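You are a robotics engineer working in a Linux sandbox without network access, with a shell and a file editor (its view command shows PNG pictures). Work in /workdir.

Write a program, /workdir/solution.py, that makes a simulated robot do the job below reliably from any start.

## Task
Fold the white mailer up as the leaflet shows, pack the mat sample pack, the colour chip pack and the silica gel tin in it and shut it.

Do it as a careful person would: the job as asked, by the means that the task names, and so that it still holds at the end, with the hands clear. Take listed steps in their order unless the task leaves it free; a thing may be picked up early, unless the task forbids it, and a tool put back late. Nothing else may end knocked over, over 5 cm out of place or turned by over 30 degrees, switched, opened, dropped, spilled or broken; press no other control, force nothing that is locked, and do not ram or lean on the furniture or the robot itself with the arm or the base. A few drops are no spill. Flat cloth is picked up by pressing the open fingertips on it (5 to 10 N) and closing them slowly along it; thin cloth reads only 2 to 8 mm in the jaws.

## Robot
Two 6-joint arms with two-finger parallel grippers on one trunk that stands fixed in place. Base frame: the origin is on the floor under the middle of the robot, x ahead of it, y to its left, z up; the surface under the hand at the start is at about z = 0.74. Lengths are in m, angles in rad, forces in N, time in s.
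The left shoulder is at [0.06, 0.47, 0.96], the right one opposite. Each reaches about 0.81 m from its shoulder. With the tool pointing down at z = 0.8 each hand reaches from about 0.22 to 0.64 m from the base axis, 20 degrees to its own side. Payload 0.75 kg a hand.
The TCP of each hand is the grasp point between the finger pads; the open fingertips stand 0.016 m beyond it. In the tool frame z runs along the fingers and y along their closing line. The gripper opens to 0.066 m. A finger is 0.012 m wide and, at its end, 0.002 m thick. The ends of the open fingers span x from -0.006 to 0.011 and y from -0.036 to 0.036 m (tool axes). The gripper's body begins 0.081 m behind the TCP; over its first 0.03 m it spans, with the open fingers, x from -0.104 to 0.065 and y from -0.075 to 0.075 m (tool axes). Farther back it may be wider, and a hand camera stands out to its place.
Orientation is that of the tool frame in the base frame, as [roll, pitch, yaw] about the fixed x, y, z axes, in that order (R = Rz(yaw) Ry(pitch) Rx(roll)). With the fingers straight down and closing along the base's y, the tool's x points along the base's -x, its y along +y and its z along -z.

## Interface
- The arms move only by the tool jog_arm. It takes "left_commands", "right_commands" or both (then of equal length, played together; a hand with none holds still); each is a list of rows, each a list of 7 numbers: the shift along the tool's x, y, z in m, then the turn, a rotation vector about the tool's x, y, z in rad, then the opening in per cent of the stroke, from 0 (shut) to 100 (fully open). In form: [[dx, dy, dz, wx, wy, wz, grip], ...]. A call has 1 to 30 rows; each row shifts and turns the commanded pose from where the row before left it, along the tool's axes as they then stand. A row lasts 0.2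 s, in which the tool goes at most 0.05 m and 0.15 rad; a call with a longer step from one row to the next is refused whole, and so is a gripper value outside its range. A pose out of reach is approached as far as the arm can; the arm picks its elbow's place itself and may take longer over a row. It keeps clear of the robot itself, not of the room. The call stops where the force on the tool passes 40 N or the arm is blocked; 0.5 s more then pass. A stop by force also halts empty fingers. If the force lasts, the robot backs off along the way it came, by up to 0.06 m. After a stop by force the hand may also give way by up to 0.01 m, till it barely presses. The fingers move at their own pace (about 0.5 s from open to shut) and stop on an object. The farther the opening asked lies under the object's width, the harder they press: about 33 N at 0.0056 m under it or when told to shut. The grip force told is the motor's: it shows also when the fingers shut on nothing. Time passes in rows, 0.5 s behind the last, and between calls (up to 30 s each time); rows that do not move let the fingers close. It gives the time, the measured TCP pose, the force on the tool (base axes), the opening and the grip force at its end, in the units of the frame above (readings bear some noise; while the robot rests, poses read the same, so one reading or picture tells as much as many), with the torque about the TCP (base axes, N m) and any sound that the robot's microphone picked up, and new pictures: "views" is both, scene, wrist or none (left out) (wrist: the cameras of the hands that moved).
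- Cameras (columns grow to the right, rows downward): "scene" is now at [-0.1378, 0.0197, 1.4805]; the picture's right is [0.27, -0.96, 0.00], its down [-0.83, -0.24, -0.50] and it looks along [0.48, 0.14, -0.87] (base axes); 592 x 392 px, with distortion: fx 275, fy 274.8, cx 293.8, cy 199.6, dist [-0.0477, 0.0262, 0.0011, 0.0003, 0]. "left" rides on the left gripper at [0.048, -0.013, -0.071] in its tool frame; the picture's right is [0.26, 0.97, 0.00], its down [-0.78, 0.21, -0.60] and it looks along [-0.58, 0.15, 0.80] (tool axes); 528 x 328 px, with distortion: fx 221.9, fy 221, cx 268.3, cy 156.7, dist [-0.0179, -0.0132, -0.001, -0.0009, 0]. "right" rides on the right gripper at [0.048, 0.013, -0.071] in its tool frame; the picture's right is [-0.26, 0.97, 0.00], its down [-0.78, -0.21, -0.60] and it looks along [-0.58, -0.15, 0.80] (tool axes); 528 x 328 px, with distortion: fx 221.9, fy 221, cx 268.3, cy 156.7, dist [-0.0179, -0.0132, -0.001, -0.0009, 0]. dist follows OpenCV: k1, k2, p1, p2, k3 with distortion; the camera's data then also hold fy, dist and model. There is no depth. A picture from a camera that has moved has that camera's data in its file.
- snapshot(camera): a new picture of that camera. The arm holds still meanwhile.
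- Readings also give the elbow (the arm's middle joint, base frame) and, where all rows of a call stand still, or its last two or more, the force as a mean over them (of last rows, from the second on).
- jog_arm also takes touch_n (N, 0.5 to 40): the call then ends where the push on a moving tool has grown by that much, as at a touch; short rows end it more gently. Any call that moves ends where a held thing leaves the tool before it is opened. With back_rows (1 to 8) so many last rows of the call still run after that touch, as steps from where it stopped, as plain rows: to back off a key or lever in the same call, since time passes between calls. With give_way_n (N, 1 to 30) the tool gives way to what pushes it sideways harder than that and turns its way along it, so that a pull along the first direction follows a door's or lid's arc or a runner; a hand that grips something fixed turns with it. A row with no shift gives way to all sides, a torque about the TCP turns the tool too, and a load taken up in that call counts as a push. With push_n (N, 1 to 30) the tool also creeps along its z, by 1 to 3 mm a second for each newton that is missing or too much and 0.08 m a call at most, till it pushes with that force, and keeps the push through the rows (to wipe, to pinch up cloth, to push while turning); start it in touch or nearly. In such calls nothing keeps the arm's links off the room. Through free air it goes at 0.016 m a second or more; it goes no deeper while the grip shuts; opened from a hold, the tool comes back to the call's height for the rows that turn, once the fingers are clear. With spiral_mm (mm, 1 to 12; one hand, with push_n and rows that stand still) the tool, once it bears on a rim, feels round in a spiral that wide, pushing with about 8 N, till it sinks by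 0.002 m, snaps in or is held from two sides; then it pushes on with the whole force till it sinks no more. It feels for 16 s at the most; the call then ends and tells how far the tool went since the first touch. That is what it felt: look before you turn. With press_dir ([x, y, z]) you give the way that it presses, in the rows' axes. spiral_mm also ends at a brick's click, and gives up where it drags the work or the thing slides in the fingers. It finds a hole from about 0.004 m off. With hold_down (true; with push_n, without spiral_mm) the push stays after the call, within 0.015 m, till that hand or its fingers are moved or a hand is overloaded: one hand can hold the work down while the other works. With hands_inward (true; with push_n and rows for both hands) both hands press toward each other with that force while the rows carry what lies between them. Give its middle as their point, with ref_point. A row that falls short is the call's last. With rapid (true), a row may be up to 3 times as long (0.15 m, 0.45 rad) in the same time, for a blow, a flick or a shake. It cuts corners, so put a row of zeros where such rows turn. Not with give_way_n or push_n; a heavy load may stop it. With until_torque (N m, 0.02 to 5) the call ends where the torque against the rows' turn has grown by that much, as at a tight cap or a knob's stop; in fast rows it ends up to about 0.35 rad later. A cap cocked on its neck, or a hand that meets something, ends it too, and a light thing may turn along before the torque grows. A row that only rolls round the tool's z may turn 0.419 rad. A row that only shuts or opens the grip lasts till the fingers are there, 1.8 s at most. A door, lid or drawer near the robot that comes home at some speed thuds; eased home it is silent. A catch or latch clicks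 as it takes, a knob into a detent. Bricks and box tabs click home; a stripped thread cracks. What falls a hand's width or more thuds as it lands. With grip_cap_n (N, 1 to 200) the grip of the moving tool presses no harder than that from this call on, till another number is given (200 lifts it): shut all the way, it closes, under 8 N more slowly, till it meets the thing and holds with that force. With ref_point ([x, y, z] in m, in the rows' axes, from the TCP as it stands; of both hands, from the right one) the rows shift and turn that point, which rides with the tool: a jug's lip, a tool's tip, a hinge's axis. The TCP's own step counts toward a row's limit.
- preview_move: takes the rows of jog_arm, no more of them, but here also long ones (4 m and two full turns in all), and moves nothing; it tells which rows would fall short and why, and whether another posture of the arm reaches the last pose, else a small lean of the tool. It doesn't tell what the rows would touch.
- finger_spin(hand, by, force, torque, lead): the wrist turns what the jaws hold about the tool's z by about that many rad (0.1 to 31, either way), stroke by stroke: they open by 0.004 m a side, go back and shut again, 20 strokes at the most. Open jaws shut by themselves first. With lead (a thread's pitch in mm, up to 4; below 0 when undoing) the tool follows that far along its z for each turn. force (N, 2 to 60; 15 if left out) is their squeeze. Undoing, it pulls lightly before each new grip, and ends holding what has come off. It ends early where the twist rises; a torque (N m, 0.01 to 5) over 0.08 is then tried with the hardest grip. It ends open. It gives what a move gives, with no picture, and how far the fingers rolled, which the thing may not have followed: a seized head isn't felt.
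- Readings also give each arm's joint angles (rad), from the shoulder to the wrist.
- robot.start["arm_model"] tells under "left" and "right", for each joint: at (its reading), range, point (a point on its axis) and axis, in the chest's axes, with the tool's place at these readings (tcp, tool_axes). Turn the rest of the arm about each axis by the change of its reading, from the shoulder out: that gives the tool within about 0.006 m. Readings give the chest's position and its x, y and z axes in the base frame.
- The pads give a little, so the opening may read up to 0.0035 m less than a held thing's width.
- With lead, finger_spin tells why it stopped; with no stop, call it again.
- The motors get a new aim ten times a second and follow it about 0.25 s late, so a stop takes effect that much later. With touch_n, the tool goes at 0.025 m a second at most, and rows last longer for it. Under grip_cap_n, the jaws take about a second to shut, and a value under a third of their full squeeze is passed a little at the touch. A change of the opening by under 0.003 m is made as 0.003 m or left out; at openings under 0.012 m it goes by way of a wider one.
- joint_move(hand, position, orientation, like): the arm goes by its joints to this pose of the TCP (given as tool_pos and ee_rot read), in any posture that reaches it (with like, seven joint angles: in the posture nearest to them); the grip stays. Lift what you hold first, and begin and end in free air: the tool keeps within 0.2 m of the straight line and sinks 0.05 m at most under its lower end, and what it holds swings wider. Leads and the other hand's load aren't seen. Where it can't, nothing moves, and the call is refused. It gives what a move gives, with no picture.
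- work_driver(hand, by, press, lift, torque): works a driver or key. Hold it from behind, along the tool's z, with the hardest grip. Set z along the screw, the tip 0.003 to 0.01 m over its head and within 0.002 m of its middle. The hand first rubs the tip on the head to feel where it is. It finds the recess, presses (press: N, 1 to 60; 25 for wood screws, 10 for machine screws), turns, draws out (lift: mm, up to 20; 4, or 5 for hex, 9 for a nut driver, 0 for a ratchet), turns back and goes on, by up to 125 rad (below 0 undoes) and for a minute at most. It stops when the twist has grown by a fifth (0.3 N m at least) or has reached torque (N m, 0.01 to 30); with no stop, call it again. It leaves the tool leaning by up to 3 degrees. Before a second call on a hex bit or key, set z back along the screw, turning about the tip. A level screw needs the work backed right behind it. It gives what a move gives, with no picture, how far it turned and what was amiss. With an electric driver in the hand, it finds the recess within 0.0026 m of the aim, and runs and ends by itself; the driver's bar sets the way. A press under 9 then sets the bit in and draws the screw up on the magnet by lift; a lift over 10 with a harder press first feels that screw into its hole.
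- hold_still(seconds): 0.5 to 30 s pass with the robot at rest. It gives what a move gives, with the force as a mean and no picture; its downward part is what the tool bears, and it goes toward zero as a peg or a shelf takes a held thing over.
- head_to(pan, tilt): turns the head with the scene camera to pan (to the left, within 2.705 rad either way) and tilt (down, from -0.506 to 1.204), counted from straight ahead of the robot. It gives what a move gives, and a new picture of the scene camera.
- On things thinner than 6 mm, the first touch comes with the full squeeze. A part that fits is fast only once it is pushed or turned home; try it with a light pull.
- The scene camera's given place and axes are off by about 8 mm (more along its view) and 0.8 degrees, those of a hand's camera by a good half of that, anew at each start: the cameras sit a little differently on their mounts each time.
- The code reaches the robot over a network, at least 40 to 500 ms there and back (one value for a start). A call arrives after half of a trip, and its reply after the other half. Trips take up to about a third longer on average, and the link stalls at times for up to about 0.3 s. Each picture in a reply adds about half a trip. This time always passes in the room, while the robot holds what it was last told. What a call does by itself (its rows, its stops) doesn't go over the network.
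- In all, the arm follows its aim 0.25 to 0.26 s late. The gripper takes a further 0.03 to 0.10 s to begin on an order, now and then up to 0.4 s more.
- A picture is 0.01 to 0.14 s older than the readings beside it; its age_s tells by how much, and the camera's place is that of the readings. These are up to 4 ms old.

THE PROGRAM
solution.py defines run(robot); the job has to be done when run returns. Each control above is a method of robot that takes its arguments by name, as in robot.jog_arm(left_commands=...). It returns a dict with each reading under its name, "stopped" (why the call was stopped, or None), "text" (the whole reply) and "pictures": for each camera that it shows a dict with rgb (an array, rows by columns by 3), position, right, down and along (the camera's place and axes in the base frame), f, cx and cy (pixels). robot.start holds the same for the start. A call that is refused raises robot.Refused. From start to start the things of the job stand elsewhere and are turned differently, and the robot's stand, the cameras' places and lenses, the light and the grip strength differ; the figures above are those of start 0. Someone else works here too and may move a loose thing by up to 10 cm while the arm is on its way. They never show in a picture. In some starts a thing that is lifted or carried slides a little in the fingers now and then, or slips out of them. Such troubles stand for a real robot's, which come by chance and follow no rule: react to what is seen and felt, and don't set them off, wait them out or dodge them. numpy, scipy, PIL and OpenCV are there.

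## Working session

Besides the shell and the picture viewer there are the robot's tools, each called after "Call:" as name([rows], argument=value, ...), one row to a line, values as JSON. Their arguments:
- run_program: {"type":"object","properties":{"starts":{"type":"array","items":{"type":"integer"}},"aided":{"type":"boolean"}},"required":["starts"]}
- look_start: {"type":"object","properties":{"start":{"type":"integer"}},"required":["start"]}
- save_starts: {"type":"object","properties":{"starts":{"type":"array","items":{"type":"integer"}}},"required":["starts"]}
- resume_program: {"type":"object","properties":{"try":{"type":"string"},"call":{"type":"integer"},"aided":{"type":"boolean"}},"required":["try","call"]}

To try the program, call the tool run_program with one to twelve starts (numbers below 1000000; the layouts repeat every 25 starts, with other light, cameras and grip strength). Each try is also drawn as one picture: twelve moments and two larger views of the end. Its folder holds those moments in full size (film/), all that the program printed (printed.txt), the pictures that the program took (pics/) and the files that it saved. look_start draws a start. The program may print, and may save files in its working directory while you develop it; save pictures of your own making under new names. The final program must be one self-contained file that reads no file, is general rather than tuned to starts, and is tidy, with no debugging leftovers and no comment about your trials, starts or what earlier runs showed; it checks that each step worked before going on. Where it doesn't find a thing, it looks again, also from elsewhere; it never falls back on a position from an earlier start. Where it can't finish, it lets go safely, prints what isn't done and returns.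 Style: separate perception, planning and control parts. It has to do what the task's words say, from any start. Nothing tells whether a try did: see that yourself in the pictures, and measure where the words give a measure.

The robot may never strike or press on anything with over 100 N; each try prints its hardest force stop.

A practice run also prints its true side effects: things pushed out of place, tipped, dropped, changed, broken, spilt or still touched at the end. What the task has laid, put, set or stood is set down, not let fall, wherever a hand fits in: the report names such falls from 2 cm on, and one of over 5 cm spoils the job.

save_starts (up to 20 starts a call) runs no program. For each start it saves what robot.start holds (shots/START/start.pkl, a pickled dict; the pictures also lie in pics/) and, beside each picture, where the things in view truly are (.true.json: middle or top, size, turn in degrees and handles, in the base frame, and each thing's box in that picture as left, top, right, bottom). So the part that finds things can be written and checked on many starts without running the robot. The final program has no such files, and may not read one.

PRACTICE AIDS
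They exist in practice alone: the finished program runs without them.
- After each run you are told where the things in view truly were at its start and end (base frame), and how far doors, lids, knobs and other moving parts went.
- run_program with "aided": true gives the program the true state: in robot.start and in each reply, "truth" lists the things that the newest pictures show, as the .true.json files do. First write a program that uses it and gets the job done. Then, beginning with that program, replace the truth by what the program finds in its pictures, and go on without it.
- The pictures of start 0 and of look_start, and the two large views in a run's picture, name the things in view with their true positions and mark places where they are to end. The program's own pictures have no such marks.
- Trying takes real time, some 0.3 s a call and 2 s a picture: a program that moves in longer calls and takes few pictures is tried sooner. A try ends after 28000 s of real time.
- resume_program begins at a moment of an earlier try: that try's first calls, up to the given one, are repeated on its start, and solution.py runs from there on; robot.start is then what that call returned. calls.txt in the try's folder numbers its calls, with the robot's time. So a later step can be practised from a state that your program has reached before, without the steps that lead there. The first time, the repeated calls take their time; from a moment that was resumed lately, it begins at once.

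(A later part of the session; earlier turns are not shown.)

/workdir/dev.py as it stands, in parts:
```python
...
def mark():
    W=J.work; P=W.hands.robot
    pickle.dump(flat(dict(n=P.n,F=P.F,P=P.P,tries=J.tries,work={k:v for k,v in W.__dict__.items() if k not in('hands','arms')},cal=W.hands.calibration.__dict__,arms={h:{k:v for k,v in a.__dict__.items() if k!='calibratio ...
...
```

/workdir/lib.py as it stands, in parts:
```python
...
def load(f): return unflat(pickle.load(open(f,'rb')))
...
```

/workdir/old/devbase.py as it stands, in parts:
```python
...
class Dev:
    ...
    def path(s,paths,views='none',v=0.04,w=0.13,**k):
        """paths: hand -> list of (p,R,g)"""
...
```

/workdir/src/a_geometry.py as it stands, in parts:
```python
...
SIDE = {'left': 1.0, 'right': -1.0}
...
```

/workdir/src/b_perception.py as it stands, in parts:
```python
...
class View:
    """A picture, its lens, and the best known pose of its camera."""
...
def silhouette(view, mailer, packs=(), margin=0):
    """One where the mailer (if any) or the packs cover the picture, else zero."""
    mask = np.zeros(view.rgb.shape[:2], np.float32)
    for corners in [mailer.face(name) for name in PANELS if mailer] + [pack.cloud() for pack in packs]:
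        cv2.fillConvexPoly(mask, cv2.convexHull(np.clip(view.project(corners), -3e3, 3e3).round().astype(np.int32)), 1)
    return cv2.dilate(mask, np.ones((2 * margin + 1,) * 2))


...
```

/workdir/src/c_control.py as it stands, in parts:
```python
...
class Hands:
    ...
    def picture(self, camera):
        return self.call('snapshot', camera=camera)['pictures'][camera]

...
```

```bash
cd /workdir && sed -n 255,295p src/b_perception.py && cat dev.py && cat lib.py
```

```text
class Outline:
    """The edges of the mailer that a view should show: steps from card to table, and dark lines on card."""

    def __init__(self, view, mailer, nudge=None):
        frames, (place, camera) = mailer.frames(), view.pose(nudge)
        points, axes = WIRE.placed(frames), frames[1][WIRE.panel]
        outward, across = np.einsum('nij,nj->ni', axes, WIRE.outward), axes[:, :, 2]
        pixels = view.project(points, nudge)
        tangents = view.project(points + np.cross(across, outward) * MM, nudge) - pixels
        normals = unit(tangents)[:, ::-1] * [1, -1]
        scale = view.picture['f'] / np.maximum((points - place) @ camera[:, 2], 0.01)
        thickness = np.where(WIRE.slot[:, None], outward * 5, across * CARD) * MM
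        half = np.abs(np.sum((view.project(points + thickness / 2, nudge) - pixels) * normals, 1))
        half = np.where(WIRE.cut, half, scale * CARD / 2 * MM)
        dark = WIRE.slot | (WIRE.cut & (np.sum((place - points) * outward, 1) > 0))
        sidestep = normals @ camera[:, :2].T * ((half + 2.5) / scale)[:, None]
        hits = WIRE.hits(frames, place, np.vstack([points, points - sidestep, points + sidestep]))
        hits = hits.reshape(len(PANELS), 3, -1)
        _, behind, ahead = np.isfinite(hits).any(0)
        for own in (WIRE.panel, WIRE.partner):
            hits[own, :, np.arange(len(points))] = np.inf
        covered = (1 - hits.min(0)) * view.picture['f'] / scale > np.array([[4], [25], [25]]) * MM
        seen = view.inside(pixels, 6) & ~covered.any(0) & (np.linalg.norm(tangents, axis=1) > 0.25 * scale * MM)
        line = behind & ahead & dark & (half > 0.45)
        self.chosen = np.flatnonzero(seen & (line | (behind != ahead)) & (view.sample(view.hidden, pixels) < 0.5))
        self.line, self.normals = line[self.chosen], (normals * np.where(behind, 1, -1)[:, None])[self.chosen]
        self.shifts = np.where(line, 0, np.where(dark, -half, half))[self.chosen]
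        self.pixels = pixels[self.chosen] + self.shifts[:, None] * self.normals
        rays = points[self.chosen] - place
        ground = place + rays * ((TABLE - place[2]) / np.minimum(rays[:, 2], -1e-6))[:, None]
        self.sure = self.line | ((np.abs(ground[:, 0] - 0.45) < 0.24) & (np.abs(ground[:, 1]) < 0.5))


def seek_edges(view, outline, width):
    """Along each normal of an outline: the offset at which its edge shows, and whether it does."""
    steps = np.arange(-width - 3, width + 3.01, 0.5)
    line = outline.pixels[:, None] + steps[:, None] * outline.normals[:, None]
    beside = outline.normals[:, None, ::-1] * [1, -1]
    pale = (view.sample(view.pale, line + beside) + view.sample(view.pale, line - beside)) / 2
    card, wood = view.sample(view.card, line) > 0.5, view.sample(view.wood, line) > 0.5
    falls = (pale[:, 5:-7] - pale[:, 7:-5]) / 0.045 * (card[:, :-12] & wood[:, 12:])


# ---------------------------------------------------------------- development harness
import pickle, os, time, traceback
np.set_printoptions(precision=1, suppress=True, linewidth=220)
_f = open('log.txt', 'w'); RESUME=None; STOP=None; EXP=None; MAXFAIL=3; TRACE=(); ONLY=None; STEPS=999; DONE=[]
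def log(*a): print(*a, file=_f, flush=True)
TN={'front wall':'front','back wall':'back','lid':'lid','tuck flap':'tuck'}
for _w,_m in (('left','-'),('right','+')):
    for _a,_b in (('outer wall','outer'),('wall top','top'),('inner wall','inner'),('front ear','front ear'),('back ear','back ear'),('lid wing','wing')): TN[f'{_w} {_a}']=_b+_m
def short(k): return k.replace('front ear','FE').replace('back ear','BE').replace('outer','o').replace('inner','i').replace('top','t').replace('wing','w').replace('front','F').replace('back','B')
class Proxy:
    def __init__(s,robot,n=0): s.robot=robot; s.n=n; s.start=robot.start; s.Refused=robot.Refused; s.last=robot.start; s.F={}; s.P={}; s.said={}; s.step=''; s.note(robot.start)
    fresh=()
    def note(s,r):
        if r.get('truth'): s.fresh={TN.get(t['name'][13:]) for t in r['truth']}
        for t in r.get('truth') or []:
            if t['name'][13:] in TN and 'now' in t: s.F[TN[t['name'][13:]]]=t['now']
            elif t['name']=='white mailer' or t['name'] in PACK_SIZES:
                p=np.r_[np.array(t['centre'])*1000,t['yaw'],t['tilt']]; s.P[t['name']]=p; o=s.said.setdefault(t['name'],p)
                if np.abs(p-o)[:2].max()>7 and not (s.step.startswith(('slide','find')) if t['name']=='white mailer' else t['name'] in s.step and 'find' not in s.step and min(a.pose[0][2] for a in J.work.arms.values())<.762 or p[2]>760 or o[2]>760): log('   MOVED',s.n,t['name'][:6],o,'->',p)
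                if np.abs(p-o)[:2].max()>7: s.said[t['name']]=p
    quiet=False
    def __getattr__(s,name):
        def f(**k):
            try: r=getattr(s.robot,name)(**k)
            except s.Refused as e: s.n+=1; log('   refused',s.n,name,str(e)[:150]); raise
            s.n+=1; s.last=r; s.note(r)
            ex=[l[:170] for l in r['text'].split('\n') if l and not l.startswith(('clock','left_','right_','chest','head','left joints','right joints','stops so'))]
            if ex and name!='snapshot': log('   !',s.n,*ex)
            if name=='jog_arm' and not s.quiet and not SPLIT and any(t in s.step for t in TRACE):
                f_=sys._getframe(1)
                while f_.f_code.co_name in ('call','move','go','work','settle','bear_down','both','persist','creep'): f_=f_.f_back
                log('    .',s.n,f'{f_.f_code.co_name}:{f_.f_lineno}',*[err(h,r) for h in SIDE if h+'_commands' in k or BOTH],*([s.P[n].astype(int) for n in PACK_SIZES if n in s.step and n in s.P] or [tru(ONLY)]))
            return r
        return f
import sys
def tru(only=None):
    P=J.work.hands.robot; b=P.P.get('white mailer'); return ('' if b is None else f"[{b[0]:.0f},{b[1]:.0f},{b[3]:.0f},t{b[4]:.0f}] ")+' '.join(sorted(f"{short(k)}{'=' if k in P.fresh or not only else '~'}{v:.0f}" for k,v in P.F.items() if abs(v)>2.5 and (only is None or k.startswith(only)) and not (k[-1] in '+-' and k[0]!='w' and (1 if k[-1]=='+' else -1) in J.work.locked)))
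def err(h,r=None):
    a=J.work.arms[h]
    if r: a.read(r)
    p,R=a.pose; A=(J.work.box or BENCH).axes; return f"{h[0]} e{np.round(A.T@(p-a.goal.tip)*1000).astype(int)} F{np.round(A.T@a.force).astype(int)} o{a.opening*1000:.1f} g{J.work.hands.robot.last.get(h+'_grasp_force')}".replace('  ',' ').replace('[ ','[')
def flat(o):
    if isinstance(o,Counter): return o
    if isinstance(o,dict): return {k:flat(v) for k,v in o.items()}
    if type(o) in (list,tuple): return type(o)(flat(v) for v in o)
    if type(o).__name__=='View': return ('VIEW',o.picture,o.place,o.axes,o.doubt)
    if type(o).__name__ in ('Goal','Mailer','Pack'): return ('OBJ',type(o).__name__,flat(o.__dict__))
    return o
def unflat(o):
    if isinstance(o,Counter): return o
    if isinstance(o,dict): return {k:unflat(v) for k,v in o.items()}
    if type(o) is tuple and len(o)==5 and isinstance(o[0],str) and o[0]=='VIEW': return View(*o[1:])
    if type(o) is tuple and len(o)==3 and isinstance(o[0],str) and o[0]=='OBJ':
        x=object.__new__(globals()[o[1]]); x.__dict__.update(unflat(o[2])); return x
    if type(o) in (list,tuple): return type(o)(unflat(v) for v in o)
    return o
def mark():
    W=J.work; P=W.hands.robot
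    pickle.dump(flat(dict(n=P.n,F=P.F,P=P.P,tries=J.tries,work={k:v for k,v in W.__dict__.items() if k not in('hands','arms')},cal=W.hands.calibration.__dict__,arms={h:{k:v for k,v in a.__dict__.items() if k!='calibration'} for h,a in W.arms.items()})),open(f'mark{P.n}.pkl','wb'))
def diff(b):
    P=J.work.hands.robot; t=P.P.get('white mailer')
    return ('' if t is None else f"d({b.x*1000-t[0]:.0f},{b.y*1000-t[1]:.0f},{np.degrees(wrap(b.yaw-np.radians(t[3]))):.0f}) ")+' '.join(f"{short(k)}:{v:.0f}" for k,v in b.folds.items() if (abs(P.F[k]-v)>4.5 and k[0]!='t' or abs(P.F[k]-v)>9 if k in P.F else abs(v)>2.5 and not P.F))
class Stop(Exception): pass
_attempt=Job.attempt
def attempt(s,name,step):
    P=s.work.hands.robot; P.step=name; n=P.n; t=time.time(); mark()
    DONE.append(name)
    if STOP and STOP in name or s.tries[name]>=MAXFAIL+3*name.startswith(('find the mailer','slide','start')) or s.work.lost and len(DONE)>1 and 'find the mailer' in DONE[-2]  or len(DONE)>STEPS: log('stop before',name,n); raise Stop
    def wrapped():
        try: step()
        except Trouble as e:
            tb=[f for f in traceback.extract_tb(e.__traceback__) if f.name not in('wrapped','go','move','check','call')]; log('   TROUBLE',P.n,str(e)[:120],*[f'{f.name}:{f.lineno}' for f in tb],*[err(h) for h in SIDE if s.work.arms[h].goal],tru()); raise
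    _attempt(s,name,wrapped); W=s.work
    x=''
    for k in PACK_SIZES:
        if k in name and k in P.P: x=f'true{P.P[k].astype(int)}'+(f' d({W.packs[k].x*1000-P.P[k][0]:.0f},{W.packs[k].y*1000-P.P[k][1]:.0f},{(np.degrees(W.packs[k].yaw)-P.P[k][3]+90)%180-90:.0f})' if k in W.packs else '')
    if 'calib' in name: x=f'foot {np.interp([-.08,0,.08],W.bounds[:,1],W.bounds[:,0])*1000} {[k[0] for k in W.packs]} {[len(q) for q in W.hands.calibration.series]}'
    log(f'{n} {name.replace("the ","")} {time.time()-t:.0f}s:',x,*([tru(),'|',diff(W.box) if W.box else '',*SH] if not x or 'calib' in name else [])); SH.clear()
Job.attempt=attempt
SH=[]; _track=track
def track(views,shapes,fixed):
    f=_track(views,shapes,fixed); P=J.work.hands.robot; SH.append(f'{f.agreeing}/{f.expected}')
    pickle.dump(flat(dict(views=views,shapes=shapes,fixed=fixed,F=P.F,P=P.P,step=P.step,got=f.mailer)),open(f'survey{P.n}.pkl','wb')); return f
PEEK=None; BOTH=True; SPLIT=(); _creep=Hands.creep
def creep(s,hand,*goals,**o):
    if sys._getframe(1).f_code.co_name in SPLIT and any(t in s.robot.step for t in TRACE):
        if PEEK: s.picture(PEEK)
        for g in goals:
            _creep(s,hand,g,**o); log('    -',s.robot.n,np.round(J.work.box.local(g.tip)).astype(int),err(hand),*([err(OTHER[hand])] if BOTH else []),tru(ONLY))
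    else:
        if PEEK and any(t in s.robot.step for t in TRACE): s.picture(PEEK)
        _creep(s,hand,*goals,**o)
Hands.creep=creep
_fib=find_in_box
def find_in_box(view,box,name,floor,under):
    p=_fib(view,box,name,floor,under); P=J.work.hands.robot; t=P.P.get(name)
    pickle.dump(flat(dict(view=view,box=box,name=name,floor=floor,P=P.P,under=list(under))),open(f'inbox{P.n}.pkl','wb'))
    log('   inbox',P.n,name[:5],p and (box.local(p.origin).astype(int),int(np.degrees(p.yaw-box.yaw))),'true',t is not None and (box.local(t[:3]*MM).astype(int),int((t[3]-np.degrees(box.yaw)+90)%180-90),t[4])); return p
def run(robot):
    global J
    t0=time.time(); P=Proxy(robot); J=Job(P); W=J.work
    if RESUME:
        opts=[unflat(pickle.load(open(f'/workdir/runs/{r}/mark{n}.pkl','rb'))) for r,n in (RESUME if isinstance(RESUME,list) else [RESUME])]
        s=min(opts,key=lambda s:sum(np.linalg.norm(s['arms'][h]['tcp']-W.arms[h].tcp) for h in SIDE if 'left_tool_pos' in robot.start)+1e-3*sum(np.abs(s['P'][k]-P.P[k]).sum() for k in P.P if k in s['P'])+1e-3*sum(abs(s['F'][k]-P.F[k]) for k in P.F if k in s['F'])); P.n=s['n']; P.F=s['F']|P.F; P.P=s['P']|P.P; W.__dict__.update(s['work']); W.packed=W.packed if isinstance(W.packed,dict) else {k:Pack(k,W.box.x,W.box.y,W.box.yaw) for k in W.packed}; W.hands.calibration.__dict__.update(s['cal']); J.tries=Counter({k:v for k,v in s['tries'].items() if k.startswith(('square','press','raise the front','raise the back'))})
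        for h,a in W.arms.items(): a.__dict__.update(s['arms'][h])
    try:
        log('END',EXP(W) if EXP else J.do()); W.park(); W.hands.wait(20); W.hands.picture('scene'); log('final',tru(),'tops',*[round(P.F.get(k,0)) for k in ('top+','top-')],*[np.r_[W.box.local(P.P[k][:3]*MM),P.P[k][4]].round().astype(int) for k in PACK_SIZES if k in P.P])
    except Stop: pass
    except Exception: log(traceback.format_exc()[-900:])
    log('calls',P.n,'time',round(time.time()-t0),'cpu',round(time.process_time()))
import pickle,time,json,glob,sys
for _f in sorted(glob.glob('/workdir/src/[a-e]_*.py')): exec(compile(open(_f).read(),_f,'exec'))
np.set_printoptions(precision=1,suppress=True,linewidth=200)
def save(n,im): cv2.imwrite('/workdir/v/'+n+'.png',im[...,::-1])
def seat_of(r,h):
    P=np.array(r[h+'_tool_pos']);S=Rotation.from_euler('xyz',r[h+'_ee_rot']).as_matrix();c,R=given_pose(r['pictures'][h])
    return inverse(h,P,S),(S.T@(c-P),S.T@R)
def draw(view,m,nudge=None,sc=2):
    im=cv2.resize(view.rgb,None,fx=sc,fy=sc,interpolation=cv2.INTER_CUBIC); o=Outline(view,m,nudge); off,fo=seek_edges(view,o,2.5)
    for u,f,l,su in zip((o.pixels+.5)*sc-.5,fo&(np.abs(off)<1.2),o.line,o.sure): cv2.circle(im,(int(round(u[0])),int(round(u[1]))),1,((0,255,255) if l else (0,255,0)) if f else ((255,0,255) if l else (255,0,0)) if su else (0,0,255),-1)
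    return im
TN={'front wall':'front','back wall':'back','lid':'lid','tuck flap':'tuck'}
for _w,_m in (('left','-'),('right','+')):
    for _a,_b in (('outer wall','outer'),('wall top','top'),('inner wall','inner'),('front ear','front ear'),('back ear','back ear'),('lid wing','wing')): TN[f'{_w} {_a}']=_b+_m
def true_folds(T): return {TN[t['name'][13:]]:t['now'] for t in T or [] if t['name'][13:] in TN and 'now' in t}
def true_pose(T): return next(((*t['centre'][:2],np.radians(t['yaw'])) for t in T or [] if t['name']=='white mailer'),None)
exec(open('/workdir/hand.py').read())
def load_view(f):
    d=pickle.load(open(f,'rb')); v=View(d['picture'],d['place'],d['axes'],d['doubt']); b=d['box']; return v,Mailer(*b),d
def unflat(o):
    if isinstance(o,Counter): return o
    if isinstance(o,dict): return {k:unflat(v) for k,v in o.items()}
    if type(o) is tuple and len(o)==5 and isinstance(o[0],str) and o[0]=='VIEW': return View(*o[1:])
    if type(o) is tuple and len(o)==3 and isinstance(o[0],str) and o[0]=='OBJ':
        x=object.__new__(globals()[o[1]]); x.__dict__.update(unflat(o[2])); return x
    if type(o) in (list,tuple): return type(o)(unflat(v) for v in o)
    return o
def load(f): return unflat(pickle.load(open(f,'rb')))
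def load_work(run,n):
    s=load(f'/workdir/runs/{run}/mark{n}.pkl'); W=object.__new__(Workplace); W.__dict__.update(s['work']); c=Calibration(); c.__dict__.update(s['cal']); W.cal=c
    W.arms={h:Arm(h,c) for h in SIDE}
    for h,a in W.arms.items(): a.__dict__.update(s['arms'][h])
    W.F,W.P=s['F'],s['P']
    return W
def pic(f):
    j=json.load(open(f[:-4]+'.json')); j['rgb']=cv2.imread(f)[...,::-1].copy(); return j
def cl(h,g,box,others=(),skip=('base',)):
    pts=np.vstack([box.at(p.points,n) for n,p in PANELS.items() if n not in skip]+list(others))
    pts=pts[pts[:,2]>TABLE+.012]
    T=Travel(h,g.opening,pts); T.boxes=T.boxes[2:]
    return round(T.clearance(g.tip,g.axes,0)*1000)
def hand_view(W,f):
    h='left' if 'left' in f else 'right'; p=pic(f); seat=next(s[2] for S in W.cal.series for s in S if s[0]==h)
    c,R=given_pose(p); T=R@seat[1].T; q=inverse(h,c-T@seat[0],T,1); return W.cal.view(h,p,q,seat)
```

```bash
cd /workdir && sed -n 1,260p src/e_job.py
```

```text
# ======================================================================================
# The workplace: what is known of the things, and moving and looking among them
# ======================================================================================

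LOCKED_SIDE = {'outer': 90.0, 'top': 91.0, 'inner': 89.0, 'front ear': 90.0, 'back ear': 90.0}
HEAD_LOOKS = ((0.0, 0.98), (0.35, 0.9), (-0.35, 0.9), (0.0, 0.7))
OUTLOOKS = ((0, 88, 0, 0.27), (-25, 62, 90, 0.24), (25, 62, -90, 0.24), (20, 60, 140, 0.25), (-20, 60, -140, 0.25),
            (-35, 72, 0, 0.26), (0, 75, 60, 0.26), (0, 75, -60, 0.26))


class Workplace:
    def __init__(self, robot):
        self.hands = Hands(robot)
        self.arms = self.hands.arms
        self.box, self.bounds = None, np.array([[0.66, -0.4], [0.66, 0.4]])
        self.packs, self.packed, self.upright, self.locked = {}, {}, set(), set()
        self.overview, self.calibrated, self.lost = None, 0, False
        self.holder = self.just_measured = self.loading = None

    # ------------------------------------------------------------------------------ moving

    def obstacles(self, hand):
        other = self.arms[OTHER[hand]]
        return np.vstack([hand_cloud(other.hand, *other.pose, other.opening), leaflet_cloud(self.bounds)]
                         + ([self.box.cloud()] if self.box else []))

    def travel(self, hand, goal, *onward, load=0.0):
        """Bring a hand through free air to a goal, in a posture that suits the goals after it."""
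        arm = self.arms[hand]
        travel, (bend, room) = Travel(hand, arm.opening, self.obstacles(hand), load), choose_bend(hand, [goal, *onward])
        if room < 0:
            raise Trouble(f'the {hand} hand does not reach all the way')
        for detour in (False, True):
            try:
                for station, station_bend in travel.plan(arm.joints, goal, bend, detour):
                    self.hands.jump(hand, station, station_bend)
                return
            except Refusal:
                if detour:
                    raise

    def park(self, *hands):
        for hand in hands or SIDE:
            arm = self.arms[hand]
            if arm.goal is None or np.linalg.norm(arm.pose[0] - parked(hand).tip) > 0.02:
                self.travel(hand, parked(hand))

    def approach(self, hand, goals, *onward, pace=0.01):
        """Travel to the first goal, set the jaws there, and feel along the others up to the last."""
        self.travel(hand, *goals, *onward)
        self.hands.go(hand, goals[0], *goals[:-1], pace=pace)
        self.hands.settle(hand, 1.3 * MM)
        self.hands.go(hand, goals[-1], pace=0.007)

    def bear_down(self, force, *hands, inward=np.zeros(3)):
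        """Press with about that force from where the fingertips come to rest."""
        self.holder = hands[0]
        for share in (0.5, 1.0):
            self.hands.move({hand: [self.arms[hand].goal.but(tip=self.arms[hand].pose[0],
                                                             push=share * (inward - UP * force))] for hand in hands})

    def hold(self, hand, place, axes, force, opening=0.0):
        """Hold the blank down with one hand's fingertips."""
        path = pressing(self.box.at([*place, CARD]), axes, opening)
        above = path[0].but(UP * 0.06)
        self.travel(hand, above, *path)
        self.hands.go(hand, above, above, path[0], pace=0.015)
        self.hands.go(hand, *path, pace=0.01)
        self.bear_down(force, hand)

    def release(self, *hands, height=0.06):
        """Ease off where the fingertips are, then lift them."""
        eased = {hand: self.arms[hand].goal.but(tip=self.arms[hand].pose[0], push=np.zeros(3)) for hand in hands}
        self.hands.move({hand: [goal, goal.but(UP * 0.006), goal.but(UP * height)] for hand, goal in eased.items()},
                        pace=0.015)

    def let_go(self):
        """From wherever a step broke off: ease off, open the jaws and draw the hands back, the holding one last."""
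        for hand in sorted(SIDE, key=lambda hand: hand == self.holder):
            arm = self.arms[hand]
            if arm.goal is None or arm.pose[0][2] > TABLE + 0.23:
                continue
            eased = Goal(*arm.pose, arm.goal.opening)
            loose = eased.but(opening=STROKE) if arm.opening > 2 * MM else eased
            back = loose.but(-0.03 * loose.axes[:, 2])
            for goal in (eased, loose, back, back.but(-0.03 * loose.axes[:, 2] + UP * 0.03)):
                with suppress(Trouble):
                    self.hands.go(hand, goal, goal, pace=0.012, grip_cap_n=200)

    # ------------------------------------------------------------------ looking at the mailer

    def look_from(self, hand, target, *outlook):
        """A hand camera's view of a target, or None if there is no room for it."""
        goal = viewpoint(hand, target, *outlook)
        if goal is None or Travel(hand, STROKE, self.obstacles(hand)).clearance(goal.tip, goal.axes) < 0.015:
            return None
        self.travel(hand, goal)
        if self.arms[hand].opening < STROKE - 3 * MM:
            self.hands.go(hand, goal.but(opening=STROKE), goal, grip_cap_n=200)
        return self.hands.look(hand)

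    def find_box(self):
        """Find the mailer from the head, in the shape that it is thought to have."""
        self.park()
        for look in HEAD_LOOKS:
            view = self.hands.look_from_head(*look)
            box, score = find_mailer(view, self.box or BENCH)
            if score > 0.5:
                self.box = Fit([view], box, doubt=(10 * MM, 0.06), widths=(4, 3, 2.5)).mailer
                return view
        raise Trouble('the mailer is not to be seen')

    def calibrate(self, count):
        """Learn the arms' errors from so many pictures a hand of the flat blank, which must lie still meanwhile."""
        calibration, known = self.hands.calibration, self.box
        self.find_box()
        before = self.box
        calibration.begin_series(known if self.calibrated else before)
        used = Counter()
        for hand, arm in self.arms.items():
            for outlook in np.roll(OUTLOOKS, -3 * self.calibrated, 0):
                view = used[hand] < count and self.look_from(hand, calibration.blanks[-1].at([0, 50, 0]), *outlook)
                if view:
                    used[hand] += calibration.add(hand, view.picture, arm.q, arm.seat(view.picture), arm.opening)
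            self.park(hand)
        view = self.find_box()
        shift, swing = self.box.away_from(before)
        if shift > 5 * MM or swing > 2 or min(used[hand] for hand in SIDE) < 2:
            calibration.drop_series()
            raise Trouble('the blank was moved, or the hand cameras do not make it out')
        self.box, self.calibrated = calibration.blanks[-1], self.calibrated + 1
        view.doubt = (20 * MM, 0.02)
        view.place = view.place + self.box.origin - before.origin
        self.overview = Fit([view], self.box, doubt=(1e-6, 1e-6), widths=(4, 3, 2.5)).views[0]
        self.note_table(self.overview)

    def look_over(self):
        """A new view from the head, whose camera's pose is known from the calibration."""
        self.park()
        self.overview = View(self.hands.look_from_head(*HEAD_LOOKS[0]).picture, *self.overview.pose(), (2 * MM, 0.003))
        return self.overview

    def note_table(self, view):
        """Note where the packs lie and how far the table is free."""
        seen = {name: find_pack(view, name, self.box) for name in PACK_SIZES}
        bounds = far_bounds(view, self.box, [pack for pack in seen.values() if pack])
        self.bounds = np.minimum(bounds, self.bounds) if self.calibrated > 1 else bounds
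        for name, pack in seen.items():
            if pack and (name not in self.packs or np.linalg.norm(pack.origin - self.packs[name].origin) > 0.02):
                self.packs[name] = pack

    def locate(self, shapes):
        """The mailer's rough pose, from the head."""
        view = self.look_over()
        reach = 0.16 if shapes[0].folds['back'] > PROPPED else None
        found = max((find_mailer(view, shape, reach, 36) for shape in shapes), key=lambda option: option[1])[0]
        return Fit([view], found, doubt=(10 * MM, 0.06), widths=(4, 3, 2.5)).mailer

    def survey(self, *shapes):
        """Measure the mailer's pose and folds; it should be near one of the given shapes."""
        fixed = {name + MARK[s]: fold for s in self.locked for name, fold in LOCKED_SIDE.items()}
        fixed |= dict([('front', 89.5), ('back', 90.5)][:len(self.locked)])
        shapes, self.lost = [shape.folded(fixed) for shape in shapes or [self.box]], True
        for attempt in range(3):
            if attempt or self.calibrated < 2:
                found = self.locate(shapes)
                shapes = [shape.placed(found.x, found.y, found.yaw) for shape in shapes]
            if self.calibrated < 2:
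                self.box, self.lost = found, False
                return
            hands = sorted(SIDE, key=lambda hand: np.linalg.norm(self.arms[hand].pose[0] - shapes[0].origin))
            views = [self.look_from(hand, shapes[0].at([-25 * SIDE[hand], 15, 30]), swing, 80, 0, 0.29)
                     for hand in hands for swing in (-29, 10)]
            views = [view for view in views if view]
            fit = views and track(views, shapes, fixed)
            if fit and fit.share > (0.45, 0.4, 0.33)[attempt]:
                self.box, self.lost = fit.mailer, False
                return
        raise Trouble('the mailer cannot be made out')

    def note_wall(self, wall):
        """Note a wall that stands upright of itself. If it is knocked back later, a nudge sets it right."""
        if self.box.folds[wall] > 85:
            self.upright.add(wall)

    def sight(self, hand):
        """Correct the mailer's pose by a look from where a hand is."""
        loose = [name for name, fold in self.box.folds.items() if fold > 5]
        fit = Fit([self.hands.look(hand)], self.box, loose, (8 * MM, 0.05), (20, 12, 8, 5, 3, 2.5), 4.0)
        if fit.share < 0.4 or fit.mailer.away_from(self.box)[0] > 0.015:
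            raise Trouble('the mailer is not where it was')
        self.box = fit.mailer

    # ------------------------------------------------------------------- looking at the packs

    def look_down(self, hand, target, distance, azimuth=105, elevation=100):
        """A view of a place on the table from the side, so that the deck does not hide it."""
        return self.look_from(hand, target, -azimuth - SIDE[hand] * bearing(hand, target), elevation, 0, distance)

    def pack_views(self, name):
        """Views in which a pack may show: from the head first, then from the hands."""
        yield self.look_over()
        for hand in sorted(SIDE, key=lambda hand: (hand == 'right') != (name == MAT)):
            for x, y in ((0.32, 0.35), (0.32, 0.1), (0.52, 0.3)):
                yield self.look_down(hand, np.array([x, y * SIDE[hand], TABLE]), 0.3)
            self.park(hand)

    def look_at_pack(self, hand, name):
        """Correct a pack's pose by a look from close by. One just measured is trusted if glare hides it now."""
        view, pack = self.hands.look(hand), self.packs.pop(name)
        seen = fit_pack(view, pack) or measure_pack(view, pack, self.box)
        if seen and np.linalg.norm(seen.origin - pack.origin) < 0.03:
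            self.packs[name] = seen
        elif not seen and pack is self.just_measured:
            self.packs[name] = pack
        else:
            raise Trouble(f'the {name} is not where it was')

    def seek_pack(self, name):
        """Find a pack on the table and take a close look at it, from another side if need be."""
        for view in self.pack_views(name):
            rough = view and find_pack(view, name, self.box)
            for outlook in ((105, 100), (60, 80), (10, 85)) if rough else ():
                hand = nearer_hand(rough)
                self.park(OTHER[hand])
                close = self.look_down(hand, np.maximum(rough.origin, [0.3, -1, 0]), 0.24, *outlook)
                pack = close and measure_pack(close, rough, self.box)
                if pack:
                    self.packs[name] = self.just_measured = pack
                    return
        raise Trouble(f'the {name} is not to be seen')

    @property
    def stack_top(self):
        """The height at which the next pack will lie in the box."""
        return TABLE + (CARD + sum(PACK_SIZES[name][2] for name in self.packed)) * MM

    def look_into_box(self, hand, name):
        """The pose of a pack in the box, on top of those before it, or None."""
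        self.park(OTHER[hand])
        view = self.look_down(hand, self.box.at([10 * SIDE[hand], 0, 30]), 0.21, 84, 98)
        return view and find_in_box(view, self.box, name, self.stack_top, self.packed.values())

    def check_packed(self, hand, name):
        pack = self.look_into_box(hand, name)
        if pack is None:
            raise Trouble(f'the {name} is not to be seen in the box')
        self.packed[name], self.loading = pack, None


def nearer_hand(pack):
    return 'left' if pack.y > 0 else 'right'


# ======================================================================================
# The steps
# ======================================================================================
```

```bash
cd /workdir && ls runs | tail -30 | tr '\n' ' '; ls runs/117_start61/survey*.pkl | sed 's/.*survey//;s/.pkl//' | sort -n | tr '\n' ' '; echo; ls runs/117_start67/survey*.pkl | sed 's/.*survey//;s/.pkl//' | sort -n | tr '\n' ' '; echo; grep -n "" runs/117_start61/log.txt | cut -c1-200 | tail -42; grep -n "def look" -A14 src/c_control.py
```

```text
110_start12 111_start7 112_start7 113_start10 113_start14 113_start16 113_start18 113_start19 113_start23 113_start25 113_start27 113_start29 113_start30 113_start31 113_start46 114_start19 115_start19 116_start19 117_start51 117_start53 117_start57 117_start58 117_start59 117_start61 117_start62 117_start63 117_start65 117_start67 117_start70 117_start72 147 174 202 222 262 281 315 353 394 441 522 607 647 687 715 726 792 822 833 870 881 892 953 964 975 1068 1079 1090 1106 1117 1128 
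113 141 168 198 228 256 276 294 337 355 391 429 469 515 594 676 722 769 817 852 889 914 978 1005 1016 1053 1064 1125 1136 1205 1216 1227 1285 1296 1307 1336 1347 1358 1374 1385 1396 
2:18 set aside silica gel tin 11s: true[ 490  369  748 -180    0] d(0,3,0)
3:32 set aside mat sample pack 13s: true[ 431 -368  748 -180    0] d(1,2,0)
4:50 set aside colour chip pack 11s: true[ 345  370  748 -180    0] d(1,3,-0)
5:68 slide mailer to its place 19s:  [369,4,-98,t0]  | d(3,1,-0) 
6:81 slide mailer to its place 18s:  [376,3,-91,t0]  | d(3,1,0) 
7:94 calibrate arms at bench 71s: foot [686. 670. 662.] ['s', 'm', 'c'] [6, 10] [376,3,-91,t0]  | d(1,1,0) 
8:120 start left inner wall 36s:  [376,3,-91,t0] i-=17 | d(1,0,0)  1069/1255
9:147 start right inner wall 29s:  [376,3,-91,t0] i+=16 i-=17 | d(2,1,0)  1080/1266
10:   MOVED 192 white  [369.   6. 741. -99.   0.] -> [377.   3. 741. -91.   0.]
11:174 start front wall 30s:  [377,4,-91,t0] F=15 i+=16 i-=17 | d(1,1,0)  1041/1249
12:202 slide mailer to its place 23s:  [378,-25,-89,t0] F=15 i+=16 i-=17 | d(1,1,-0)  1053/1251
13:222 prop back wall 56s:  [379,-23,-88,t0] B=43 F=12 i+=16 i-=17 w+=7 | d(1,1,-0) w+:0 763/940
14:262 slide mailer to its place 19s:  [413,-4,-90,t0] B=39 F=13 i+=16 i-=17 w+=7 | d(1,1,0) w+:0 745/963
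15:281 raise front wall 30s:  [413,-3,-89,t0] B=39 F=48 i+=16 i-=17 w+=7 | d(1,0,-0) w+:0 576/704
16:   MOVED 332 white  [406.  -9. 741. -88.   0.] -> [414.  -3. 741. -89.   0.]
17:315 raise front wall 47s:  [416,-3,-88,t0] B=40 F=86 FE+=-11 FE-=-11 i+=16 i-=17 w+=7 | d(2,1,0) FE+:-5 w+:0 524/914
18:353 raise back wall 58s:  [416,-4,-88,t0] B=80 F=86 FE+=-11 FE-=-11 i+=16 i-=17 w+=7 | d(1,1,-0) lid:6 FE+:-5 w+:0 639/1116
19:394 raise back wall 74s:  [409,-6,-91,t0] B=89 BE+=-18 BE-=-18 F=84 FE+=-11 FE-=-11 i+=16 i-=17 w+=7 | d(2,0,0) FE+:0 FE-:-2 743/1240
20:441 turn left ears in 125s:  [409,-7,-91,t0] B=77 BE+=-17 BE-=83 F=80 FE+=-11 FE-=78 i+=16 i-=17 w+=6 | d(2,0,0)  645/1011
21:522 turn right ears in 121s:  [410,-8,-91,t0] B=76 BE+=81 BE-=82 F=80 FE+=80 FE-=78 i+=16 i-=16 w+=7 | d(2,1,0)  562/1011
22:607 square walls 55s:  [410,-8,-91,t0] B=90 BE+=81 BE-=82 F=87 FE+=80 FE-=78 i+=16 i-=16 w+=7 | d(2,1,0)  583/1159
23:647 raise left side wall 53s:  [410,-8,-91,t0] B=86 BE+=81 BE-=83 F=82 FE+=80 FE-=80 i+=16 i-=19 o-=50 w+=7 | d(2,-0,0)  550/1058
24:687 square walls 66s:  [411,-9,-91,t0] B=86 BE+=81 BE-=83 F=86 FE+=80 FE-=83 i+=16 i-=19 o-=47 w+=7 | d(0,-1,0) FE-:78 346/871 567/1148
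25:   MOVED 768 white  [414.  -3. 741. -89.   0.] -> [411. -16. 741. -90.   0.]
26:   ! 771 heard: click, click
27:726 lock left side wall 57s:  [412,-15,-90,t0] B=88 BE+=81 F=88 FE+=80 i+=16 w+=7 | d(2,-0,-0)  487/1069
28:792 bend lid back 77s:  [412,-17,-90,t0] B=88 BE+=81 F=88 FE+=80 i+=16 lid=-36 w+=6 | d(1,1,-0)  438/1077 501/1085
29:833 raise right side wall 76s:  [412,-17,-90,t0] B=88 BE+=84 F=88 FE+=85 i+=18 lid=-36 o+=50 w+=6 | d(0,2,-0)  378/1131 399/1092 406/1107
30:   ! 935 heard: click, click
31:892 lock right side wall 71s:  [415,-13,-90,t0] B=89 F=89 lid=-34 w+=6 | d(1,0,0)  373/1012 372/994 366/1002
32:   inbox 999 mat s (array([3, 0, 3]), 0) true (array([ 4,  0, 11]), 0, np.float64(0.0))
33:975 pack mat sample pack 15s: true[416 -17 751  90   0]
34:   inbox 1019 colou (array([ 4,  5, 19]), 0) true (array([ 6,  3, 27]), 0, np.float64(0.0))
35:999 pack colour chip pack 15s: true[420 -19 767 -90   0]
36:   inbox 1042 silic (array([ 6,  3, 35]), 0) true (array([ 7,  0, 43]), 0, np.float64(0.0))
37:1019 pack silica gel tin 18s: true[417 -20 783 -89   0]
38:   TROUBLE 1090 the mailer cannot be made out swing_lid:2283 survey:1781 l e[1 0 1] F[-4 -2 0] o65.9 gNone r e[-1 1 1] F[2 -2 0] o65.9 gNone [415,-17,-90,t0] B=91 F=89 w+=6
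39:1042 set lid upright 81s:  [415,-17,-90,t0] B=91 F=89 w+=6 | d(1,4,0)  301/976 326/966 311/969
40:   TROUBLE 1128 the mailer cannot be made out survey:1781 l e[1 1 1] F[-2 -1 1] o65.9 gNone r e[-1 0 1] F[2 -1 0] o65.9 gNone [415,-17,-90,t0] B=91 F=89 w+=6
41:1098 find mailer again 32s:  [415,-17,-90,t0] B=91 F=89 w+=6 | d(1,4,0)  285/987 312/959 320/972
42:stop before find the mailer again 1136
43:calls 1136 time 1440 cpu 228
214:    def look(self, hand):
215-        arm, picture = self.arms[hand], self.picture(hand)
216-        return self.calibration.view(hand, picture, arm.q, arm.seat(picture))
217-
218:    def look_from_head(self, pan, tilt):
219-        return View(self.call('head_to', pan=pan, tilt=tilt)['pictures']['scene'])
```

```bash
cd /workdir && cat > t8.py <<'E'
from lib import *
import re,os
def whites(run):
    ms=sorted(int(re.findall(r'mark(\d+)',f)[0]) for f in glob.glob(f'runs/{run}/mark*.pkl'))
    s=pickle.load(open(f'runs/{run}/mark{ms[-1]}.pkl','rb'))
    return {h:np.median(w,0) for h,w in s['cal']['whites'].items()}
def survey(run,n,W=None):
    d=load(f'runs/{run}/survey{n}.pkl'); W=W or whites(run); vs=[]
    for v in d['views']:
        h='left' if v.place[1]>d['got'].y else 'right'
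        vs.append(View(v.picture,v.place,v.axes,v.doubt,W[v.picture.get('hand',h)]))
    d['views']=vs; return d
if __name__=='__main__':
    for run,n in (('117_start61',1079),('117_start67',1347),('117_start62',None),('117_start70',None)):
        if n is None: n=sorted(int(re.findall(r'survey(\d+)',f)[0]) for f in glob.glob(f'runs/{run}/survey*.pkl'))[-2]
        W=whites(run); print(run,n,W); d=survey(run,n)
        for v in d['views']:
            m=silhouette(v,d['got'])>0; mi=cv2.erode(m.astype(np.uint8),np.ones((9,9)))>0; ring=(cv2.dilate(m.astype(np.uint8),np.ones((31,31)))>0)&~(cv2.dilate(m.astype(np.uint8),np.ones((9,9)))>0)
            ok=v.hidden<.5; r=v.colours[...,2]/np.maximum(v.colours[...,0],.01); b=v.colours[...,2]
            f=lambda a:np.round(np.percentile(a,[5,20,50,80,95]),2).tolist()
            print(np.round(v.place,2).tolist(),v.white,'card',f(r[mi&ok]),f(b[mi&ok]),'table',f(r[ring&ok]),f(b[ring&ok]))
E
python t8.py; python -c "
from lib import *
d=load('runs/117_start61/survey1079.pkl'); print(d['views'][0].picture.keys())"
```

```text
117_start61 1079 {'left': array([190., 190., 190.]), 'right': array([190., 190., 190.])}
[0.34, -0.23, 0.97] [190. 190. 190.] card [0.73, 0.78, 0.8, 0.81, 0.87] [0.41, 0.62, 0.84, 0.88, 0.91] table [0.42, 0.44, 0.45, 0.8, 1.25] [0.21, 0.28, 0.38, 0.66, 1.13]
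[0.25, -0.13, 0.97] [190. 190. 190.] card [0.75, 0.79, 0.8, 0.81, 0.87] [0.4, 0.63, 0.7, 0.79, 0.84] table [0.41, 0.43, 0.45, 0.81, 0.85] [0.19, 0.24, 0.35, 0.76, 1.07]
[0.35, 0.21, 0.97] [190. 190. 190.] card [0.7, 0.76, 0.79, 0.8, 0.86] [0.22, 0.43, 0.62, 0.68, 0.74] table [0.39, 0.42, 0.46, 0.52, 0.86] [0.12, 0.18, 0.34, 0.41, 0.82]
[0.25, 0.12, 0.97] [190. 190. 190.] card [0.72, 0.78, 0.8, 0.8, 0.86] [0.33, 0.66, 0.76, 0.85, 0.9] table [0.43, 0.44, 0.45, 0.82, 0.85] [0.18, 0.23, 0.44, 1.02, 1.09]
117_start67 1347 {'left': array([254.5, 254.5, 239.8], dtype=float32), 'right': array([190., 190., 190.])}
[0.35, -0.22, 0.97] [190. 190. 190.] card [0.61, 0.72, 0.74, 0.78, 0.88] [0.27, 0.38, 0.54, 0.64, 0.67] table [0.41, 0.43, 0.46, 0.49, 1.21] [0.18, 0.26, 0.38, 0.44, 0.79]
[0.24, -0.12, 0.97] [190. 190. 190.] card [0.63, 0.67, 0.73, 0.78, 0.87] [0.29, 0.33, 0.38, 0.58, 0.7] table [0.42, 0.44, 0.64, 0.79, 0.83] [0.13, 0.2, 0.35, 0.84, 1.03]
[0.35, 0.22, 0.97] [244.8 240.6 223.9] card [0.87, 0.88, 0.89, 0.95, 1.03] [0.39, 0.51, 0.59, 0.65, 0.81] table [0.53, 0.55, 0.58, 0.96, 1.02] [0.19, 0.28, 0.41, 0.47, 0.67]
[0.24, 0.13, 0.97] [254.3 254.2 250.9] card [0.73, 0.77, 0.82, 0.88, 0.96] [0.3, 0.35, 0.4, 0.6, 0.74] table [0.49, 0.5, 0.53, 0.97, 1.01] [0.2, 0.24, 0.44, 0.97, 1.01]
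117_start62 1176 {'left': array([231.6, 223.4, 214.1], dtype=float32), 'right': array([220.5, 216.5, 208.6], dtype=float32)}
[0.36, -0.22, 0.96] [220.3 210.6 196.4] card [0.93, 0.96, 1.03, 1.04, 1.05] [0.49, 0.66, 0.81, 0.94, 1.03] table [0.55, 0.57, 0.59, 0.61, 0.62] [0.24, 0.29, 0.34, 0.38, 0.43]
[0.26, -0.12, 0.97] [207.  200.  190.9] card [0.91, 0.95, 0.99, 1.01, 1.02] [0.54, 0.69, 0.76, 0.9, 1.01] table [0.52, 0.53, 0.55, 0.57, 0.59] [0.22, 0.28, 0.33, 0.36, 0.38]
[0.35, 0.22, 0.98] [226.6 219.7 213.2] card [0.87, 0.89, 0.96, 0.98, 0.99] [0.52, 0.6, 0.81, 0.97, 1.04] table [0.5, 0.52, 0.55, 0.59, 0.6] [0.18, 0.25, 0.37, 0.44, 0.49]
[0.25, 0.12, 0.98] [209.2 199.5 191.6] card [0.87, 0.94, 0.98, 0.99, 1.0] [0.47, 0.68, 0.77, 0.9, 0.99] table [0.5, 0.52, 0.53, 0.55, 0.57] [0.19, 0.23, 0.32, 0.38, 0.42]
117_start70 1180 {'left': array([236.9, 234.2, 223.9], dtype=float32), 'right': array([235.9, 238.5, 227.5], dtype=float32)}
[0.35, -0.22, 0.97] [224.6 224.5 211.3] card [0.91, 0.94, 1.0, 1.02, 1.03] [0.49, 0.61, 0.8, 1.01, 1.06] table [0.53, 0.55, 0.57, 0.59, 0.61] [0.21, 0.27, 0.35, 0.39, 0.44]
[0.25, -0.13, 0.97] [223.6 223.4 211.8] card [0.89, 0.96, 0.99, 1.01, 1.02] [0.5, 0.64, 0.75, 0.93, 1.03] table [0.51, 0.54, 0.56, 0.57, 0.59] [0.21, 0.27, 0.34, 0.37, 0.39]
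[0.34, 0.21, 0.96] [210.5 205.7 195.7] card [0.89, 0.91, 0.99, 1.0, 1.01] [0.48, 0.55, 0.75, 0.92, 1.02] table [0.51, 0.53, 0.56, 0.6, 0.62] [0.18, 0.23, 0.36, 0.42, 0.46]
[0.24, 0.11, 0.97] [214.8 209.9 199.6] card [0.9, 0.96, 0.99, 1.0, 1.01] [0.45, 0.62, 0.73, 0.87, 0.97] table [0.51, 0.53, 0.54, 0.56, 0.57] [0.18, 0.21, 0.33, 0.37, 0.41]
dict_keys(['position', 'right', 'down', 'along', 'f', 'cx', 'cy', 'fy', 'dist', 'model', 'age_s', 'rgb'])
```

```bash
cd /workdir && cat > t9.py <<'E'
from t8 import *
for run in sorted(os.path.basename(p) for p in glob.glob('runs/11[37]_*')+glob.glob('runs/105_*')):
    ns=sorted(int(re.findall(r'survey(\d+)',f)[0]) for f in glob.glob(f'runs/{run}/survey*.pkl'))
    if len(ns)<10: continue
    W=whites(run); out=[]
    for h in SIDE:
        row=[]
        for n in (ns[0],ns[len(ns)//2],ns[-2]):
            d=survey(run,n,W)
            for v in [v for v in d['views'] if (v.place[1]>d['got'].y)==(h=='left')][-1:]:
                m=silhouette(v,d['got'])>0; mi=cv2.erode(m.astype(np.uint8),np.ones((9,9)))>0
                c=v.rgb[mi&(v.hidden<.5)].astype(float); u=c[c.max(1)<250]
                row.append(f"{v.white[2]:.0f}/{v.white[2]/v.white[0]:.2f}:{np.percentile(c[:,2],50):.0f},{np.percentile(c[:,2],90):.0f}/{np.median(u[:,2]/np.maximum(u[:,0],1)):.2f}")
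        out.append(f"{W[h][2]:.0f}/{W[h][2]/W[h][0]:.2f} "+' '.join(row))
    print(run[:3]+run[9:],' | '.join(out))
E
python t9.py
```

```text
Traceback (most recent call last):
  File "/workdir/t9.py", line 5, in <module>
    W=whites(run); out=[]
  File "/workdir/t8.py", line 6, in whites
    return {h:np.median(w,0) for h,w in s['cal']['whites'].items()}
                                        ~~~~~~~~^^^^^^^^^^
KeyError: 'whites'
```

```bash
cd /workdir && sed -i "s/+glob.glob('runs\/105_\*')//" t9.py && python t9.py
```

```text
11310 255/1.00 254/1.00:251,255/0.93 221/0.93:189,215/0.91 235/0.95:185,243/0.91 | 231/0.97 227/0.98:215,228/0.96 210/0.96:169,209/0.93 224/0.95:176,231/0.93
11314 211/0.97 209/0.96:203,212/0.97 176/0.96:167,185/0.96 207/0.95:148,223/0.96 | 233/0.98 225/0.98:216,230/0.98 204/0.97:175,211/0.96 216/0.95:158,231/0.96
11316 252/1.07 255/1.01:255,255/1.07 248/1.08:234,247/1.07 255/1.02:210,255/1.06 | 246/1.02 253/1.02:244,255/1.02 241/1.02:208,249/1.02 254/1.00:213,255/1.00
11318 240/0.95 237/0.93:230,239/0.93 201/0.92:162,203/0.91 240/0.95:162,242/0.91 | 229/0.92 218/0.93:208,220/0.91 229/0.91:170,235/0.87 224/0.90:154,227/0.88
11319 208/0.96 216/0.96:210,218/0.96 189/0.98:157,175/0.94 188/0.94:142,189/0.94 | 213/0.89 235/0.92:224,236/0.88 202/0.89:169,207/0.88 221/0.88:166,224/0.87
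11323 247/0.97 248/0.97:241,249/0.91 249/0.98:210,252/0.90 239/0.94:180,242/0.89 | 218/0.94 227/0.94:219,233/0.93 244/0.97:200,249/0.92 251/0.99:212,255/0.89
11325 248/1.14 255/1.05:254,255/1.13 255/1.11:249,255/1.13 255/1.10:207,255/1.12 | 237/1.17 254/1.16:247,255/1.18 237/1.17:241,255/1.17 241/1.14:192,245/1.15
11327 171/0.86 160/0.87:143,156/0.85 154/0.85:134,151/0.84 163/0.87:124,153/0.84 | 190/1.00 190/1.00:189,203/0.83 190/1.00:157,202/0.82 190/1.00:138,168/0.81
11329 236/0.94 224/0.93:213,226/0.93 203/0.94:170,187/0.91 254/1.00:183,254/0.91 | 238/0.94 235/0.95:225,239/0.93 235/0.93:187,240/0.91 221/0.91:159,240/0.91
11330 235/1.05 255/1.03:251,255/1.05 221/1.05:209,223/1.05 219/1.05:166,213/1.04 | 221/1.03 234/1.03:220,233/1.03 232/1.02:220,232/1.02 245/1.01:184,238/1.02
11331 209/0.91 190/0.90:175,191/0.91 177/0.92:150,175/0.89 188/0.89:149,193/0.90 | 216/1.00 207/1.00:199,211/1.00 205/0.99:151,206/0.99 210/0.99:178,228/1.00
11346 245/0.96 234/0.96:226,236/0.96 211/0.98:175,199/0.95 232/0.98:179,236/0.95 | 216/0.97 210/0.97:196,216/0.97 230/0.96:167,238/0.96 213/0.96:172,221/0.97
11751 230/0.91 229/0.91:223,230/0.90 201/0.89:172,209/0.89 233/0.92:170,238/0.90 | 215/0.89 205/0.90:193,209/0.89 203/0.88:145,210/0.87 181/0.87:135,191/0.88
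11753 225/1.06 221/1.06:215,224/1.06 183/1.08:154,188/1.05 217/1.06:165,232/1.05 | 233/0.93 240/0.94:227,245/0.92 230/0.91:174,246/0.90 200/0.89:148,215/0.90
11757 200/0.96 205/0.95:201,208/0.95 167/0.98:136,154/0.94 185/0.94:127,189/0.94 | 226/0.98 228/0.98:222,232/0.98 198/0.97:157,202/0.97 218/0.95:158,232/0.97
11758 192/0.98 181/0.98:175,182/0.98 161/1.01:138,156/0.97 173/0.96:143,177/0.97 | 200/0.96 212/0.96:202,217/0.96 198/0.95:151,207/0.95 199/0.94:171,213/0.95
11759 231/0.96 246/0.97:235,247/0.96 214/0.98:187,208/0.95 202/0.95:158,208/0.96 | 211/0.98 209/0.98:194,213/0.98 212/0.98:161,216/0.97 215/0.96:176,230/0.97
11761 190/1.00 190/1.00:194,204/0.81 190/1.00:141,164/0.80 190/1.00:142,161/0.79 | 190/1.00 190/1.00:194,210/0.81 190/1.00:146,191/0.81 190/1.00:133,154/0.80
11762 214/0.92 195/0.92:188,197/0.92 193/0.91:184,194/0.90 192/0.92:148,187/0.89 | 209/0.95 204/0.95:189,206/0.94 209/0.94:182,209/0.93 191/0.92:146,188/0.91
11763 222/0.97 240/0.97:229,242/0.97 231/0.97:220,232/0.96 225/0.95:187,236/0.96 | 217/0.96 222/0.96:212,226/0.96 222/0.96:199,226/0.95 239/0.95:204,253/0.94
11765 210/0.92 200/0.91:195,201/0.91 181/0.93:150,174/0.90 208/0.93:155,210/0.90 | 207/0.95 217/0.95:208,221/0.94 205/0.94:152,216/0.93 200/0.93:160,214/0.93
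11767 240/0.94 231/0.91:218,233/0.89 210/0.92:176,193/0.88 254/1.00:103,175/0.82 | 190/1.00 190/1.00:185,199/0.83 190/1.00:160,201/0.80 190/1.00:76,130/0.74
11770 224/0.95 216/0.94:207,217/0.94 192/0.94:171,188/0.93 200/0.93:146,191/0.92 | 227/0.96 220/0.97:208,222/0.96 201/0.96:184,203/0.95 212/0.95:159,215/0.94
11772 238/0.98 220/0.97:215,223/0.97 213/0.96:200,215/0.97 232/0.96:160,232/0.96 | 241/1.00 239/1.00:231,244/1.00 230/0.98:199,239/0.98 204/0.95:157,227/0.98
```

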